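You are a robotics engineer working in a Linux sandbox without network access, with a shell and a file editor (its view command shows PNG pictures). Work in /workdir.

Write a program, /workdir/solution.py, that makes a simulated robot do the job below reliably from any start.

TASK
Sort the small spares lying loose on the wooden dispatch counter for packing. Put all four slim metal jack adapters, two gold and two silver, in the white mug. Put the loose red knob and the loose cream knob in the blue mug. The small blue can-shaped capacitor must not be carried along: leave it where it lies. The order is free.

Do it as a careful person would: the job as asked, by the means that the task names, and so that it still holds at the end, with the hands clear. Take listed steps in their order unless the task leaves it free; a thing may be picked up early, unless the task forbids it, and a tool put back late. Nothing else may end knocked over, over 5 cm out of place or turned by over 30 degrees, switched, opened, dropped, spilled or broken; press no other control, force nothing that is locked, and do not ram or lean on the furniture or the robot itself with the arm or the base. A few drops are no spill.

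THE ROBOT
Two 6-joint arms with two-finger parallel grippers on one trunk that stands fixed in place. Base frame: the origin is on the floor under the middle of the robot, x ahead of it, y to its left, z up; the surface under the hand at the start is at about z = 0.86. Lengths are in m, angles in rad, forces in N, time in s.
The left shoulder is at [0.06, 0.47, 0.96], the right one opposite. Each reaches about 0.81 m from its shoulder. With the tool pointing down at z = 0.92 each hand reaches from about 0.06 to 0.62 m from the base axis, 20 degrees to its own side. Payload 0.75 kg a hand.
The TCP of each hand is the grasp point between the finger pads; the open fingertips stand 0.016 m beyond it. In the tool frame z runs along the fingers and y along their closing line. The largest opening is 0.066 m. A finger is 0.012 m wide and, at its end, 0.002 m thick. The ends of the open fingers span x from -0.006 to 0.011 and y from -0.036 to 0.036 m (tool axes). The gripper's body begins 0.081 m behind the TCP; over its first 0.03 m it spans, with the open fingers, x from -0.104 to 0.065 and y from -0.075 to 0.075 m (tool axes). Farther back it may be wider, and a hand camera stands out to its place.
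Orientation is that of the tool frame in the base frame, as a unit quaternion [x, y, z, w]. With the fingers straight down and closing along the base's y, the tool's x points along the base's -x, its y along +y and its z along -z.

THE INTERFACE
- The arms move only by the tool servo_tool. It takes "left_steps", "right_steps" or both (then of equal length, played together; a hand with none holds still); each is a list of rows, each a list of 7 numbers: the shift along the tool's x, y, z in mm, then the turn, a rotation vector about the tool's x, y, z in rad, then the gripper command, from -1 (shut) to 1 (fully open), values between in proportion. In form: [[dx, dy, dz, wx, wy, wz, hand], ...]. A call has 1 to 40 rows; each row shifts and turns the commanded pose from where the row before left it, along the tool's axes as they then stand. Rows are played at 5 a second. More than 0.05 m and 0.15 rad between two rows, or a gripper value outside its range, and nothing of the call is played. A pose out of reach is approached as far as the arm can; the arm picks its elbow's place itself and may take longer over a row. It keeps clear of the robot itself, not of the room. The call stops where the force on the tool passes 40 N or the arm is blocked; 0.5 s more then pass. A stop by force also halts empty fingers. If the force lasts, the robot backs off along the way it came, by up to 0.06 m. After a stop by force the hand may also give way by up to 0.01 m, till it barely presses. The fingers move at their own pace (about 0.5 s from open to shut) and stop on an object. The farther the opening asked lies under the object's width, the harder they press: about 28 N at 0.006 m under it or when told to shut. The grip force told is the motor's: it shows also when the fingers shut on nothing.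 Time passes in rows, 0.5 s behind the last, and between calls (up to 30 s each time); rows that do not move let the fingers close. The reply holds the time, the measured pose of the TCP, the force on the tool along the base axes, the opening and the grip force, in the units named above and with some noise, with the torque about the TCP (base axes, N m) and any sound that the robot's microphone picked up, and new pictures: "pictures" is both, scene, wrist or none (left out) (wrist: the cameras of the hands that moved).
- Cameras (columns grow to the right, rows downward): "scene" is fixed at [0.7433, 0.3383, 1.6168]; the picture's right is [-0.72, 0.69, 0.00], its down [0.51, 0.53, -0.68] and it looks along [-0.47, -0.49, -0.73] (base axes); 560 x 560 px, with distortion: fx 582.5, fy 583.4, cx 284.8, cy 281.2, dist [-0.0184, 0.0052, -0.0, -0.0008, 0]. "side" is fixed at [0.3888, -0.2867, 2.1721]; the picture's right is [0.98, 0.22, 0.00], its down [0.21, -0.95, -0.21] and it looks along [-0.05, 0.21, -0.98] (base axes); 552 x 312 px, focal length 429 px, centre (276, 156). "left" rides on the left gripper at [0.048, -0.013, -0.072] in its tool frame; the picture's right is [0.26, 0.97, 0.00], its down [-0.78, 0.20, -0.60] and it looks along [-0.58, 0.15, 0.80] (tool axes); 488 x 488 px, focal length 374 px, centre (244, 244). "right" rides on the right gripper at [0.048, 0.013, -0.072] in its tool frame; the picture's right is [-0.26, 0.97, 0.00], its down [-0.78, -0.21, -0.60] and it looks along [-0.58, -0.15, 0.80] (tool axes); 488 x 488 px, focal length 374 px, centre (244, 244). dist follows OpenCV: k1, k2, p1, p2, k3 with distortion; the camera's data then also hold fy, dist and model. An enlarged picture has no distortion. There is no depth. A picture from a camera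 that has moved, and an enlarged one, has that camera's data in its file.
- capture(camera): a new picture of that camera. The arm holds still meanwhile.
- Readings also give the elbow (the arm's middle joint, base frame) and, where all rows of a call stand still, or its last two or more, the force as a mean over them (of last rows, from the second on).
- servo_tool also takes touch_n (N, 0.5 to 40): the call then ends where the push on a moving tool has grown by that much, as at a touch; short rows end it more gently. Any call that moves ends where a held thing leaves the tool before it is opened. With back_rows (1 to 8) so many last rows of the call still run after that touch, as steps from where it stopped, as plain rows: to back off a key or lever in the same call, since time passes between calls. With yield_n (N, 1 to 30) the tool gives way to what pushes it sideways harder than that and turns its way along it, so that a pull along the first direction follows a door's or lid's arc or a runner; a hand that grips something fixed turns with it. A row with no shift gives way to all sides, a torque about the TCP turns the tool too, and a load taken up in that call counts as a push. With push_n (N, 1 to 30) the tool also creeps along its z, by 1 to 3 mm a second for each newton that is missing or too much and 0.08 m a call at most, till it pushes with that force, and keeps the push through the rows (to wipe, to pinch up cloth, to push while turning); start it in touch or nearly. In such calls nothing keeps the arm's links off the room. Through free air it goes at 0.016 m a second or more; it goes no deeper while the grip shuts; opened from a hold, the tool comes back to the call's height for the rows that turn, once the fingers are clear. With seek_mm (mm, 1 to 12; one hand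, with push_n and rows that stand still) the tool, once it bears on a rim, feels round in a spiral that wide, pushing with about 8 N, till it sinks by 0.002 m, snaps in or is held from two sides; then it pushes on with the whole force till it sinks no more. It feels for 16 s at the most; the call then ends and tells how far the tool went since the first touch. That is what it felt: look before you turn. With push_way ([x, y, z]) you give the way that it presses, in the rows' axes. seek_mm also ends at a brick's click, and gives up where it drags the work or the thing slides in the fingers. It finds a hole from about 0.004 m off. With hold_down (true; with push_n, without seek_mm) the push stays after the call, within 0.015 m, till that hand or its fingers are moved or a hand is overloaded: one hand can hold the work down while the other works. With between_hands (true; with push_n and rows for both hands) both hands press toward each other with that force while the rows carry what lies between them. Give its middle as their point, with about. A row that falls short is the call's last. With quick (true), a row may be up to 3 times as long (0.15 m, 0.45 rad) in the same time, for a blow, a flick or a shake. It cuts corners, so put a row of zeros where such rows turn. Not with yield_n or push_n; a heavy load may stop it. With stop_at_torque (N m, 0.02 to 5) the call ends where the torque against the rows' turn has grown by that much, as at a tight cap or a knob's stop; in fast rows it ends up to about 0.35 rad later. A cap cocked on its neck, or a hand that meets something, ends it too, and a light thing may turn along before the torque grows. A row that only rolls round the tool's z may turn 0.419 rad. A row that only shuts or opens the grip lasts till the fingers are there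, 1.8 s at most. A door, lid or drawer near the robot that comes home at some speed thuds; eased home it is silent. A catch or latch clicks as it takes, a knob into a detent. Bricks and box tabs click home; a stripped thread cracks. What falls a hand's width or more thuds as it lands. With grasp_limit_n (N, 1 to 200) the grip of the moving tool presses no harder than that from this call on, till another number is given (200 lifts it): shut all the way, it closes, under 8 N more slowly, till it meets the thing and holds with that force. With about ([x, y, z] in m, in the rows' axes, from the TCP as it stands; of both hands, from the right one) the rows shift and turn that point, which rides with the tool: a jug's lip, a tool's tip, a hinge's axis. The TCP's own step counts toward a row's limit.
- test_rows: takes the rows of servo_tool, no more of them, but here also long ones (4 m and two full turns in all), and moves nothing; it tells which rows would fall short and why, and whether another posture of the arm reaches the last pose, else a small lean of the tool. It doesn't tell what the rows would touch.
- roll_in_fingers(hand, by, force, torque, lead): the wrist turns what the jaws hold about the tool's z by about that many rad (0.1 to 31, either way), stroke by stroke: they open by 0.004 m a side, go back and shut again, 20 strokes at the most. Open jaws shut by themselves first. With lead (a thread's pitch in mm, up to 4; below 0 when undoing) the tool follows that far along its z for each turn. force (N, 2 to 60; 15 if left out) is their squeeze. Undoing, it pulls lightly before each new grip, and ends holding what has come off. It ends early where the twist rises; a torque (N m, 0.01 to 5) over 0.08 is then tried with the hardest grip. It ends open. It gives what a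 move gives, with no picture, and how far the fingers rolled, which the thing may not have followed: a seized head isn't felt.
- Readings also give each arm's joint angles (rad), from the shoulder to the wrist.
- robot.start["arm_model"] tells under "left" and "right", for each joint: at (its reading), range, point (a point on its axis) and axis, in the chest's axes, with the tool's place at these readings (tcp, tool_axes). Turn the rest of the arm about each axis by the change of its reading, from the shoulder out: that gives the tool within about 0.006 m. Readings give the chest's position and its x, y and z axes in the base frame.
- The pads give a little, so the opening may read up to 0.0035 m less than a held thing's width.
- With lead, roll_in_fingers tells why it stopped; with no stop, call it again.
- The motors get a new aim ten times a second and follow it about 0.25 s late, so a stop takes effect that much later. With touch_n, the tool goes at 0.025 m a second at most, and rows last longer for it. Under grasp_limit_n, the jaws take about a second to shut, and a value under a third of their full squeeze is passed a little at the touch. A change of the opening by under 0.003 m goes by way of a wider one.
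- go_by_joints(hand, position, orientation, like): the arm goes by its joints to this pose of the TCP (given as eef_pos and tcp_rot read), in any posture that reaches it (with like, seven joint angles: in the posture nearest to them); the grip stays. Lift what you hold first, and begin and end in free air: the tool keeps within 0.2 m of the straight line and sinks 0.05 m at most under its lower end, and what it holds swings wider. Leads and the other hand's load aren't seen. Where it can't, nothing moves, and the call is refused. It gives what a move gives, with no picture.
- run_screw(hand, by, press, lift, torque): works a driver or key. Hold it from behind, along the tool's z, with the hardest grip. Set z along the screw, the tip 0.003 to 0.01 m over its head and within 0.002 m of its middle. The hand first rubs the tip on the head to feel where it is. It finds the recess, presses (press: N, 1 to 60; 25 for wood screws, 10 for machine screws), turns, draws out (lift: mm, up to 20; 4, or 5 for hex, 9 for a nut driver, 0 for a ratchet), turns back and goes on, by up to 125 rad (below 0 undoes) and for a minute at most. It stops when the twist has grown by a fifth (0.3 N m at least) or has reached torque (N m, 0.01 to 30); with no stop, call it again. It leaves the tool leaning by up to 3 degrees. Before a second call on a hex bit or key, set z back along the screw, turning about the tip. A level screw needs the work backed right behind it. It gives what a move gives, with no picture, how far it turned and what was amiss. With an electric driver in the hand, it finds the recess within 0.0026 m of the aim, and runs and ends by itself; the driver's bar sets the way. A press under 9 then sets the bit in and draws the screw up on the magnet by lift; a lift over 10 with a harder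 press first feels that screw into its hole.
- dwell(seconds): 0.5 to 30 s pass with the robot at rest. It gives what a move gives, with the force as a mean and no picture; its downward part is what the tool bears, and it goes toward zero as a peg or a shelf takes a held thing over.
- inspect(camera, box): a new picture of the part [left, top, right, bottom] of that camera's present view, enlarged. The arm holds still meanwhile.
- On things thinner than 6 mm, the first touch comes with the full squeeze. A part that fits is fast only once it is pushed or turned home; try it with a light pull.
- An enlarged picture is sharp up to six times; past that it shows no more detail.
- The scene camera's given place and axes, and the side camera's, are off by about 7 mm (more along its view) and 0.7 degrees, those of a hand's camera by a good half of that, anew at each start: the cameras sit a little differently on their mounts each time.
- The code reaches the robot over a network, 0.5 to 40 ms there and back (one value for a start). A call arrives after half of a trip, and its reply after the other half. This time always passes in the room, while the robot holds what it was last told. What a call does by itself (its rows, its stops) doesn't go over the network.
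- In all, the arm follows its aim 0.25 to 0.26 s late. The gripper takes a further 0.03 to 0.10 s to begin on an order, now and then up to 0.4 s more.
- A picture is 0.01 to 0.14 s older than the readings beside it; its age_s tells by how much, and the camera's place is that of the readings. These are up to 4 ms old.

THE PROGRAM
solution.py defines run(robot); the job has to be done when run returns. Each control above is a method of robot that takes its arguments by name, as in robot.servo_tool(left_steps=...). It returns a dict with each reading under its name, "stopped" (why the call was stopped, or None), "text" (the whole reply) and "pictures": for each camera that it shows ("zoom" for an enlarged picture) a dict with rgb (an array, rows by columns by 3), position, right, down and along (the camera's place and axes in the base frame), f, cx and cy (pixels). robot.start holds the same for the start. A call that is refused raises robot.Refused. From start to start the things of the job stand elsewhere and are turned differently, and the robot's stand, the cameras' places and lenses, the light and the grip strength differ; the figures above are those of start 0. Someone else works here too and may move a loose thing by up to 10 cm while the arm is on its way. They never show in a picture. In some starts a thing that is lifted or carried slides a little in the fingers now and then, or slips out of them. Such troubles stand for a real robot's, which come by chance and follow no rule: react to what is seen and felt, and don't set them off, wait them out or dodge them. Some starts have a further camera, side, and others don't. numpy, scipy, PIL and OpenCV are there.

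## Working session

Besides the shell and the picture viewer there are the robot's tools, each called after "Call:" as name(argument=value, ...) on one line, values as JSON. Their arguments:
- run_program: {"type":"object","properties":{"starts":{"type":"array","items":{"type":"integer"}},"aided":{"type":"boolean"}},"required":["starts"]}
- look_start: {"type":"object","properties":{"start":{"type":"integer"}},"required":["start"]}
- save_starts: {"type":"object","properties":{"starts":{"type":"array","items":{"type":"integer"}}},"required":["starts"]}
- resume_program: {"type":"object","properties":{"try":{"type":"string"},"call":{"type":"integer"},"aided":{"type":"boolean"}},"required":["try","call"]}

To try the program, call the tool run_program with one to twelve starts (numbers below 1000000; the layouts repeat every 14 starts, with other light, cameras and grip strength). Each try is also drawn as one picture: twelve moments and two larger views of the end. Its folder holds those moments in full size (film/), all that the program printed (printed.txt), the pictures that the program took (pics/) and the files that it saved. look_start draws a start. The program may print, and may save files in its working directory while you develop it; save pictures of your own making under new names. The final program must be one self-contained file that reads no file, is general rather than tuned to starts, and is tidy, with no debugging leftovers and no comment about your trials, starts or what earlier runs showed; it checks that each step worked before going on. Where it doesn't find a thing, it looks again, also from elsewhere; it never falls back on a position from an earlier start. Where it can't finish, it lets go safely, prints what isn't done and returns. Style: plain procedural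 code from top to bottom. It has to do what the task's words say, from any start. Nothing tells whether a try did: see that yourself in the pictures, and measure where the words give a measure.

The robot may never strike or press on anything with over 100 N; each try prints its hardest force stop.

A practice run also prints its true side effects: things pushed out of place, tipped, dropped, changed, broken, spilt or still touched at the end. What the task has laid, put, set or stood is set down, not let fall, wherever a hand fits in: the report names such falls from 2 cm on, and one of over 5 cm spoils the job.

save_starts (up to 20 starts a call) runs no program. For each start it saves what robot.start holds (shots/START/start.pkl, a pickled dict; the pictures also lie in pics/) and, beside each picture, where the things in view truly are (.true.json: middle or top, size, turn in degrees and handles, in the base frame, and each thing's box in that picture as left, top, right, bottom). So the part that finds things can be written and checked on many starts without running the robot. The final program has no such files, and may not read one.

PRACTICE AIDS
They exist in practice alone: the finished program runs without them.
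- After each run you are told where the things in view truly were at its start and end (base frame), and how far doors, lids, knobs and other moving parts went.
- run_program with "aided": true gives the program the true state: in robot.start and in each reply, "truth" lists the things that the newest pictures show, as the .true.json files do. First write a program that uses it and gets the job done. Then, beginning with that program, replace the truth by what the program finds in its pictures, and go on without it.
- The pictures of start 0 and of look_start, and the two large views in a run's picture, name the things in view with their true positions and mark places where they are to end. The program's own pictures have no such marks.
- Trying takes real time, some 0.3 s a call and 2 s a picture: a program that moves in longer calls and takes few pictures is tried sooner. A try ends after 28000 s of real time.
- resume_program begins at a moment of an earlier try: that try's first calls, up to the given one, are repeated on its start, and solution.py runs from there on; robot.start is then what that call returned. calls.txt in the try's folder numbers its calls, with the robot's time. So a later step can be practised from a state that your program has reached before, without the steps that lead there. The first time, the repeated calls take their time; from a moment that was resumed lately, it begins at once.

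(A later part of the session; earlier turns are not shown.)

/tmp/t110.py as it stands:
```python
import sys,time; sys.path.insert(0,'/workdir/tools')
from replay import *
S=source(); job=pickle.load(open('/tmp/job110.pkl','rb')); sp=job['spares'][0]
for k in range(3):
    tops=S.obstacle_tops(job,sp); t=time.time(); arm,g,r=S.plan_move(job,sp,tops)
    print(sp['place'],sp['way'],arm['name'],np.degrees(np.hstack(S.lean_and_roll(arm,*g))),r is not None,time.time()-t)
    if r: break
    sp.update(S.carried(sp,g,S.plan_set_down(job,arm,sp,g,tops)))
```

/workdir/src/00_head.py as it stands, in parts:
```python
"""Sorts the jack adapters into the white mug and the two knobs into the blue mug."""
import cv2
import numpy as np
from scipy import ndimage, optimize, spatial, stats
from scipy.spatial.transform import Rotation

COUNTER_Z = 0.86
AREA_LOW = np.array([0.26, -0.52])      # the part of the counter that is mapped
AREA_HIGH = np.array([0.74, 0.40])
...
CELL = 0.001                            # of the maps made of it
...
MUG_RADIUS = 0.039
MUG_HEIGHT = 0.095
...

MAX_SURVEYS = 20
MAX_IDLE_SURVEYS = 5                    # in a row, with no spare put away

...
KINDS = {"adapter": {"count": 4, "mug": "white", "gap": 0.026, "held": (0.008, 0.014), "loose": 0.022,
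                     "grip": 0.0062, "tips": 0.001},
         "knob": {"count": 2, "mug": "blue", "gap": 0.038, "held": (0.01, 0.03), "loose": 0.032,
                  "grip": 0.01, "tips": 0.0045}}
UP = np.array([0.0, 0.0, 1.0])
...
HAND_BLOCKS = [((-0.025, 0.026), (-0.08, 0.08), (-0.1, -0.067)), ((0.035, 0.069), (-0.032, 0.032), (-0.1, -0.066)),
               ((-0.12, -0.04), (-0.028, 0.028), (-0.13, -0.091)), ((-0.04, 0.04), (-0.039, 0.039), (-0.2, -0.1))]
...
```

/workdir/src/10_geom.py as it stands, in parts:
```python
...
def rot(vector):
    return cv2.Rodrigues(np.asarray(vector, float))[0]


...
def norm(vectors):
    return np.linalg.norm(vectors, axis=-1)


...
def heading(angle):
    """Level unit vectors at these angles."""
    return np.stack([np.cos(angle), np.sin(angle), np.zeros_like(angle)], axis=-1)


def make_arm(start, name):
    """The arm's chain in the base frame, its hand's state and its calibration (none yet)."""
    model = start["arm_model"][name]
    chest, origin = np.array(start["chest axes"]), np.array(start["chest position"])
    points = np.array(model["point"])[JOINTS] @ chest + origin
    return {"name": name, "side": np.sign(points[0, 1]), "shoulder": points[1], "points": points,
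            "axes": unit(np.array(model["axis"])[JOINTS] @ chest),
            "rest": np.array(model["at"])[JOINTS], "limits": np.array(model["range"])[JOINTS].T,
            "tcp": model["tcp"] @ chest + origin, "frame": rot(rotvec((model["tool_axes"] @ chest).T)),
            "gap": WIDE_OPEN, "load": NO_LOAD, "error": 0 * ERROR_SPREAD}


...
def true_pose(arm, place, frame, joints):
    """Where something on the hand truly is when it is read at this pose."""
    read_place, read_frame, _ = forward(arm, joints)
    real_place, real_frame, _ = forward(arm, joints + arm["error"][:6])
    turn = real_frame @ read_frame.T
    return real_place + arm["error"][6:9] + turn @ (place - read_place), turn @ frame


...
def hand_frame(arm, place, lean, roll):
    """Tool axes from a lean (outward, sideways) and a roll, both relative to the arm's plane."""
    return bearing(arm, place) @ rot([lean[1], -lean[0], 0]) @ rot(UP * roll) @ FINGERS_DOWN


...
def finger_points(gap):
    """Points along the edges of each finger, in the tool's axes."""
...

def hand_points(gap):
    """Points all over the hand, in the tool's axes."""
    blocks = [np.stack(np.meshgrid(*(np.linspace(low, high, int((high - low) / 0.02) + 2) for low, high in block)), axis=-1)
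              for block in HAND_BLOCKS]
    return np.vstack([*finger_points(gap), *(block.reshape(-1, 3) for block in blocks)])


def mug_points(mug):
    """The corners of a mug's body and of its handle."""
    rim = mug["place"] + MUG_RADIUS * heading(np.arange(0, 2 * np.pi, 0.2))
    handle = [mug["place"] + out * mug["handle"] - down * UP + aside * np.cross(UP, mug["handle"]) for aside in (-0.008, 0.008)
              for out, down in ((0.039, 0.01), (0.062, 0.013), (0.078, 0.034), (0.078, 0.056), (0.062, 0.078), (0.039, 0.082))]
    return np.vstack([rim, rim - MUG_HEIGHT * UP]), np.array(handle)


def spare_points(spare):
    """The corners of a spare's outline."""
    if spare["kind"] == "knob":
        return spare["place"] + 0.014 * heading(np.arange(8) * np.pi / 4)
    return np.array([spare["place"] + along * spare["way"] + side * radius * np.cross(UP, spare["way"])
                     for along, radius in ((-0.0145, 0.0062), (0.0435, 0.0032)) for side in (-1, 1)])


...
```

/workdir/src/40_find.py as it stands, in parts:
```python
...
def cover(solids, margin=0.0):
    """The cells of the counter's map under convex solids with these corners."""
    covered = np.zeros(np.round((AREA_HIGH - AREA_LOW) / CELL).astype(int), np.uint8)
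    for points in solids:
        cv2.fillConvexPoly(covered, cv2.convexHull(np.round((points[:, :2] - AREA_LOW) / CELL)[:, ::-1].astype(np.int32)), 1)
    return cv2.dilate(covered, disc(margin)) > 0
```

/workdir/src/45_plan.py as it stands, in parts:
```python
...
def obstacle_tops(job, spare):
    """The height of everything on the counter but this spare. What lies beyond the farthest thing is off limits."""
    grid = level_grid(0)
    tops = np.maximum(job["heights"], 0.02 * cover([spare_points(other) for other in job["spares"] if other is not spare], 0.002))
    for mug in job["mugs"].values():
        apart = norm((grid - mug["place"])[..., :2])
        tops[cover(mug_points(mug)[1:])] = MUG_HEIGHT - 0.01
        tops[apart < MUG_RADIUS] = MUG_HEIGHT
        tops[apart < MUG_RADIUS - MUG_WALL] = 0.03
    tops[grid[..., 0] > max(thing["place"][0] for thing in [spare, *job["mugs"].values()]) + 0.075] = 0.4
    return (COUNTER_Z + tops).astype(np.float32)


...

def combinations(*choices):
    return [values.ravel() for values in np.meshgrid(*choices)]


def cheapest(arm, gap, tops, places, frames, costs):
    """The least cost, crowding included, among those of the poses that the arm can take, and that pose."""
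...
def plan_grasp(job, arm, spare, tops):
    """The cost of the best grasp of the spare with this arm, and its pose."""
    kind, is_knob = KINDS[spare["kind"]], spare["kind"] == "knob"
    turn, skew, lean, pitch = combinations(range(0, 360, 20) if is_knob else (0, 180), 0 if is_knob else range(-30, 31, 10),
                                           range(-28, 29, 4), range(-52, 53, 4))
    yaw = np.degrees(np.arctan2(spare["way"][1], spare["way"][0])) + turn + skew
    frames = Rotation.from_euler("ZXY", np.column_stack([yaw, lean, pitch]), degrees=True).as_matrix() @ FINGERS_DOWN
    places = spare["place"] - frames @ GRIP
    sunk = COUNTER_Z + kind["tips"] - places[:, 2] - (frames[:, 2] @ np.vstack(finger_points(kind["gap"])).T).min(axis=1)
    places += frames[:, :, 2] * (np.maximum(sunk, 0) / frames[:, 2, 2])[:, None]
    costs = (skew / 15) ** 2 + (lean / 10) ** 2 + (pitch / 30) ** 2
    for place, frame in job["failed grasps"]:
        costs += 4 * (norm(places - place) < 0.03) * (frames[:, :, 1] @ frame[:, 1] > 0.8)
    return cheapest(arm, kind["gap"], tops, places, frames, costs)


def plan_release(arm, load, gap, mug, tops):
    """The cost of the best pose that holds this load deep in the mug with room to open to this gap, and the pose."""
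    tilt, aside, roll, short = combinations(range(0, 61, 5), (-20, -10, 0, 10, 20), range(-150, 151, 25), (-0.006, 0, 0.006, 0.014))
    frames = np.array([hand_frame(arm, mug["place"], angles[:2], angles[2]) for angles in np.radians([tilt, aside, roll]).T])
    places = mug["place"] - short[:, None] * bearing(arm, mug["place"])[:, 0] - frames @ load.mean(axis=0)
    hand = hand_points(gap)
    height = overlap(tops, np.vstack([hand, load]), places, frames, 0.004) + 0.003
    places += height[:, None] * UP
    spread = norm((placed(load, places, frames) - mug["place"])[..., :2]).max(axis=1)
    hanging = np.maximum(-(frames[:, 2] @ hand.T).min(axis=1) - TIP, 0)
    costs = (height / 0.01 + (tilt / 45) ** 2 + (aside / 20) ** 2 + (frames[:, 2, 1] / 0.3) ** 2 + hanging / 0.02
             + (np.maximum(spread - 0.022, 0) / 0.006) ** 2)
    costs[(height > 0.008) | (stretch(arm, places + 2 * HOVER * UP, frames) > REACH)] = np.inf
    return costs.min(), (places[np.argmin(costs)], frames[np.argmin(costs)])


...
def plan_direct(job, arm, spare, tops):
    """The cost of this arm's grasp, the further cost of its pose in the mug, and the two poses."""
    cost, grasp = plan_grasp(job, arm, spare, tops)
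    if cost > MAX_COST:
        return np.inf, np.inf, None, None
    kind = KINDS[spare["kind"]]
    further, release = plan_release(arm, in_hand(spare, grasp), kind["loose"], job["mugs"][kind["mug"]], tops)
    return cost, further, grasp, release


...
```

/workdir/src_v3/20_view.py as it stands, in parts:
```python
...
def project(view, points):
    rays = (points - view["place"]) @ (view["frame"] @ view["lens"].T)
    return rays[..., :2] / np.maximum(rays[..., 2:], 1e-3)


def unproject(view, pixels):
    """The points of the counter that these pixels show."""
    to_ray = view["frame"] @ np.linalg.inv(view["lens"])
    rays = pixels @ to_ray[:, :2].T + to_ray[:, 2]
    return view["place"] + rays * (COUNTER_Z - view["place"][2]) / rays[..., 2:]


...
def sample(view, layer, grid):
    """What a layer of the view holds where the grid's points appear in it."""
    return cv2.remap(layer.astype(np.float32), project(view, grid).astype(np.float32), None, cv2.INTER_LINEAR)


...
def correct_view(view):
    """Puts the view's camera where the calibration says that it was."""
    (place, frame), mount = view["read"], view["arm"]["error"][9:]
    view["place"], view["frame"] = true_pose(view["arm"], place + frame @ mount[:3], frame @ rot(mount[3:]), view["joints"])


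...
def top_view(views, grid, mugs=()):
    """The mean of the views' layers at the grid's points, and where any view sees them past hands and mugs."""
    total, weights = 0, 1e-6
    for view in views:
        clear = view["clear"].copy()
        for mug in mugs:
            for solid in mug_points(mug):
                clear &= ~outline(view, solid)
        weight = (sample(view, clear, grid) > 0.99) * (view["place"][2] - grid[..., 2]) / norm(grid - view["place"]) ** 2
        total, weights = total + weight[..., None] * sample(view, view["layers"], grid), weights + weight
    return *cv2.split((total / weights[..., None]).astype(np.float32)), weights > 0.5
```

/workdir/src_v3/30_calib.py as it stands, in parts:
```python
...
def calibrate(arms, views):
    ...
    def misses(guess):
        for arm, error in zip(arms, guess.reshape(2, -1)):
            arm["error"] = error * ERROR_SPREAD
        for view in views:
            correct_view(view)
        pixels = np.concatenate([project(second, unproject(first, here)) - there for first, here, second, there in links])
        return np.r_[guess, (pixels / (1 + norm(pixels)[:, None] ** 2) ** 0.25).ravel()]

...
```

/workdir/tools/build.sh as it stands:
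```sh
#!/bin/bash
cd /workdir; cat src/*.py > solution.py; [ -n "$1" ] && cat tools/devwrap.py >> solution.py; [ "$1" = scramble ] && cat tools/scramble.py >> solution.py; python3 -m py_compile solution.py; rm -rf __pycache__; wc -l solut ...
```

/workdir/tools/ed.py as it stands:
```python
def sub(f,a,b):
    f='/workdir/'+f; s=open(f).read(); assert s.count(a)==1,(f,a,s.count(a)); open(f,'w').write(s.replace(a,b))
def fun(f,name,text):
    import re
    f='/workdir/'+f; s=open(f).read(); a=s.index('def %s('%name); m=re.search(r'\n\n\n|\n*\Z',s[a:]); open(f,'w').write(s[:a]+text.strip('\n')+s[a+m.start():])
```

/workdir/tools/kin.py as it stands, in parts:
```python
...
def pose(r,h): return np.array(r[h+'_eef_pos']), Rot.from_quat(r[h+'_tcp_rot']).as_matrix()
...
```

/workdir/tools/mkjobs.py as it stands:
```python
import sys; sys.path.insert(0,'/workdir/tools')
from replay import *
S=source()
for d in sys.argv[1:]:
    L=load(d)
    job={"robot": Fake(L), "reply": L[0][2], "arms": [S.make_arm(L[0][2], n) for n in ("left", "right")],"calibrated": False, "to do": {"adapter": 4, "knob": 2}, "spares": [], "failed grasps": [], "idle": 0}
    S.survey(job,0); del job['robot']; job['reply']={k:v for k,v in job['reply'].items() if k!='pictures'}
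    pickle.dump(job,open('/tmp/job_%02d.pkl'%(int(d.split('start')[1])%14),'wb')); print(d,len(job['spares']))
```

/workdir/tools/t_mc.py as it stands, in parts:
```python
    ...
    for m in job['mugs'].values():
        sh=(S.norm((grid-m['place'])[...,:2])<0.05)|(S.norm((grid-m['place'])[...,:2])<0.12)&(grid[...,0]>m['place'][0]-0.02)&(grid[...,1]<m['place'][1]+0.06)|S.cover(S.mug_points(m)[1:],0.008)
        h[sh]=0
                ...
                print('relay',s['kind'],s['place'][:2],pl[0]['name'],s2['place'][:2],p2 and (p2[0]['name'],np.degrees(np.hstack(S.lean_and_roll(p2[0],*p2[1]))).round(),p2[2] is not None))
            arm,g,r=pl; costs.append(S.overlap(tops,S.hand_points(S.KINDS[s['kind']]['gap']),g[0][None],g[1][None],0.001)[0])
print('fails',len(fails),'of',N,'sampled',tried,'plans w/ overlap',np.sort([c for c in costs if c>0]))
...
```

```bash
cd /workdir; awk 'length>120{print FILENAME":"FNR": "length}' src/*.py; tools/build.sh; python3 - <<'E'
import ast
src=open('/workdir/solution.py').read(); t=ast.parse(src)
print([f.name for f in t.body if isinstance(f,ast.FunctionDef) and not ast.get_docstring(f)])
import re
names=[f.name for f in t.body if isinstance(f,ast.FunctionDef)]+[a.targets[0].id for a in t.body if isinstance(a,ast.Assign)]
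print('unused',[n for n in names if len(re.findall(r'\b'+n+r'\b',src))<2])
E
python3 -m pyflakes solution.py 2>&1 | head; python3 -m pycodestyle --max-line-length=120 solution.py 2>&1 | head -3; for f in runs/0{08,09,10,11}_*/dev.txt; do grep -B6 -A14 "left the tool" $f | grep -E "plan_move|find_spares|left the tool" | cut -c1-150 | grep -B1 -A1 "left the tool" | grep -v "left the tool" ; done
```

```text
src/10_geom.py:129: 124
src/10_geom.py:137: 127
src/10_geom.py:138: 127
src/20_view.py:60: 124
src/20_view.py:95: 121
src/30_calib.py:54: 122
src/40_find.py:135: 125
src/45_plan.py:6: 130
src/45_plan.py:58: 124
src/45_plan.py:63: 121
src/45_plan.py:73: 132
src/45_plan.py:74: 125
935 solution.py
['rot', 'rotvec', 'norm', 'unit', 'other_arm', 'read_pose', 'read_joints', 'hand_pose', 'stretch', 'project', 'blur', 'disc', 'correlate', 'peak', 'combinations', 'set_gap', 'read_gap', 'take_view', 'park', 'holds', 'let_go']
unused []
python3.13: No module named pyflakes
python3.13: No module named pycodestyle
[97 t=169.5] plan_move silver(403,-236,-5)0.78 right grasp [  0   0 -39] release [ 20 -10 150]
[145 t=245.5] find_spares silver(400,-239,0)0.75 gold(428,-322,10)0.68 red(534,-140,0)0.67
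[145 t=245.5] plan_move silver(400,-239,0)0.75 right grasp [  0   0 146] release [35  0  0]
[116 t=197.2] plan_move red(468,-35,0)0.81 right grasp [  7  -4 -27] release [35  0  0]
[161 t=269.6] find_spares red(410,-54,0)0.81 cream(420,129,0)0.74 silver(694,261,0)0.49
[99 t=174.0] plan_move gold(363,-265,170)0.78 right grasp [  3  -8 -44] release [35  0  0]
[139 t=240.4] find_spares gold(360,-280,160)0.75 cream(431,114,0)0.74 silver(325,-31,-45)0.67
[256 t=446.6] plan_move gold(482,-34,110)0.89 right grasp [22 24 56] release [ 10 -10 125]
[298 t=524.2] find_spares gold(477,-38,100)0.89 cream(414,17,0)0.79 silver(410,97,145)0.79
```

```bash
cd /workdir; cat > /tmp/e.py <<'E'
import sys; sys.path.insert(0,'/workdir/tools')
from ed import *
def doc(f,name,text):
    s=open('/workdir/'+f).read(); a=s.index('\n',s.index('def %s('%name))+1
    open('/workdir/'+f,'w').write(s[:a]+'    """%s"""\n'%text+s[a:])
G,V,C,F,P,M,K,J=['src/'+n+'.py' for n in '10_geom 20_view 30_calib 40_find 45_plan 50_move 55_check 60_job'.split()]
fun(G,'hand_points','''
def hand_points(gap):
    """Points all over the hand, in the tool's axes."""
    parts = list(finger_points(gap))
    for block in HAND_BLOCKS:
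        ticks = [np.linspace(low, high, int((high - low) / 0.02) + 2) for low, high in block]
        parts.append(np.column_stack(combinations(*ticks)))
    return np.vstack(parts)
''')
fun(G,'mug_points','''
def mug_points(mug):
    """The corners of a mug's body and of its handle."""
    rim = mug["place"] + MUG_RADIUS * heading(np.arange(0, 2 * np.pi, 0.2))
    handle = [mug["place"] + out * mug["handle"] - down * UP + aside * np.cross(UP, mug["handle"])
              for aside in (-0.008, 0.008) for out, down in MUG_HANDLE]
    return np.vstack([rim, rim - MUG_HEIGHT * UP]), np.array(handle)
''')
sub('src/00_head.py','''
MAX_SURVEYS''','''
# The outline of a mug's handle: outward from the mug's axis and down from its rim.
MUG_HANDLE = [(0.039, 0.01), (0.062, 0.013), (0.078, 0.034), (0.078, 0.056), (0.062, 0.078), (0.039, 0.082)]

MAX_SURVEYS''')
cmb='''def combinations(*choices):
    return [values.ravel() for values in np.meshgrid(*choices)]


'''
sub(P,cmb,''); sub(G,'def make_arm(',cmb+'def make_arm('); doc(G,'combinations','All combinations of these choices, as one array for each.')
sub(V,'''    view["place"], view["frame"] = true_pose(view["arm"], place + frame @ mount[:3], frame @ rot(mount[3:]), view["joints"])''',
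'''    place, frame = place + frame @ mount[:3], frame @ rot(mount[3:])
    view["place"], view["frame"] = true_pose(view["arm"], place, frame, view["joints"])''')
sub(V,'''        weight = (sample(view, clear, grid) > 0.99) * (view["place"][2] - grid[..., 2]) / norm(grid - view["place"]) ** 2
''','''        rays = view["place"] - grid
        weight = (sample(view, clear, grid) > 0.99) * rays[..., 2] / norm(rays) ** 2
''')
sub(C,'''        pixels = np.concatenate([project(second, unproject(first, here)) - there for first, here, second, there in links])''',
'''        pixels = np.vstack([project(second, unproject(first, here)) - there for first, here, second, there in links])''')
sub(F,'''        cv2.fillConvexPoly(covered, cv2.convexHull(np.round((points[:, :2] - AREA_LOW) / CELL)[:, ::-1].astype(np.int32)), 1)
''','''        cells = np.round((points[:, :2] - AREA_LOW) / CELL)
        cv2.fillConvexPoly(covered, cv2.convexHull(cells[:, ::-1].astype(np.int32)), 1)
''')
sub(P,'''    tops = np.maximum(job["heights"], 0.02 * cover([spare_points(other) for other in job["spares"] if other is not spare], 0.002))
''','''    others = [spare_points(other) for other in job["spares"] if other is not spare]
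    tops = np.maximum(job["heights"], 0.02 * cover(others, 0.002))
''')
sub(P,'''    kind, is_knob = KINDS[spare["kind"]], spare["kind"] == "knob"
    turn, skew, lean, pitch = combinations(range(0, 360, 20) if is_knob else (0, 180), 0 if is_knob else range(-30, 31, 10),
                                           range(-28, 29, 4), range(-52, 53, 4))
''','''    kind = KINDS[spare["kind"]]
    turns, skews = (range(0, 360, 20), 0) if spare["kind"] == "knob" else ((0, 180), range(-30, 31, 10))
    turn, skew, lean, pitch = combinations(turns, skews, range(-28, 29, 4), range(-52, 53, 4))
''')
sub(P,'''    sunk = COUNTER_Z + kind["tips"] - places[:, 2] - (frames[:, 2] @ np.vstack(finger_points(kind["gap"])).T).min(axis=1)
    places += frames[:, :, 2] * (np.maximum(sunk, 0) / frames[:, 2, 2])[:, None]
''','''    lowest = places[:, 2] + (frames[:, 2] @ np.vstack(finger_points(kind["gap"])).T).min(axis=1)
    places += frames[:, :, 2] * (np.maximum(COUNTER_Z + kind["tips"] - lowest, 0) / frames[:, 2, 2])[:, None]
''')
sub(P,'''    tilt, aside, roll, short = combinations(range(0, 61, 5), (-20, -10, 0, 10, 20), range(-150, 151, 25), (-0.006, 0, 0.006, 0.014))
    frames = np.array([hand_frame(arm, mug["place"], angles[:2], angles[2]) for angles in np.radians([tilt, aside, roll]).T])
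''','''    tilt, aside, roll, short = combinations(range(0, 61, 5), range(-20, 21, 10), range(-150, 151, 25),
                                            (-0.006, 0, 0.006, 0.014))
    frames = np.array([hand_frame(arm, mug["place"], row[:2], row[2]) for row in np.radians([tilt, aside, roll]).T])
''')
for f,n,t in [(G,'hand_pose',"The tool's true place and axes."),(G,'stretch','How far the wrist is from the shoulder at this pose.'),
  (V,'project','The pixels at which the view shows these points.'),(V,'blur','The weighted mean of the values around each cell.'),
  (M,'set_gap','Opens or shuts the fingers with the arm at rest.'),(M,'take_view',"A new picture from this hand's camera."),
  (M,'park',"Takes the hand to its own side, out of the other's way."),(K,'holds','Whether the fingers are shut on something of such a width.'),
  (J,'let_go','Opens the fingers to this gap and takes the hand up.')]: doc(f,n,t)
sub('src/00_head.py','''"""Sorts the jack adapters into the white mug and the two knobs into the blue mug."""''',
'''"""Sorts the jack adapters into the white mug and the two knobs into the blue mug.

Both hand cameras look over the counter. The wood's grain in their pictures calibrates the arms, and the pictures
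together give a map of the spares, the mugs and the other things. Each spare is then gripped, lowered into its mug and
looked for there. Whenever something isn't as the map says, the counter is surveyed anew.

Lengths are in m and angles in rad. A pose is a place and a frame, whose columns are the tool's or the camera's axes.
"""''')
E
python3 /tmp/e.py; awk 'length>120{print FILENAME":"FNR": "length}' src/*.py; python3 /tmp/t110.py; python3 tools/mkjobs.py 010_start97; sed -i 's/make_room(job, m\[.seen by.\]); //' tools/devwrap.py; tools/build.sh dev; python3 -c "import solution"
```

```text
[0.438 0.067 0.866] [-0.819  0.574  0.   ] left [-0.   -0.   11.77] False 1.2336695194244385
[ 0.345 -0.018  0.866] [-0.087 -0.996  0.   ] right [-0.    -0.    27.062] True 1.7014844417572021
010_start97 6
1038 solution.py
```

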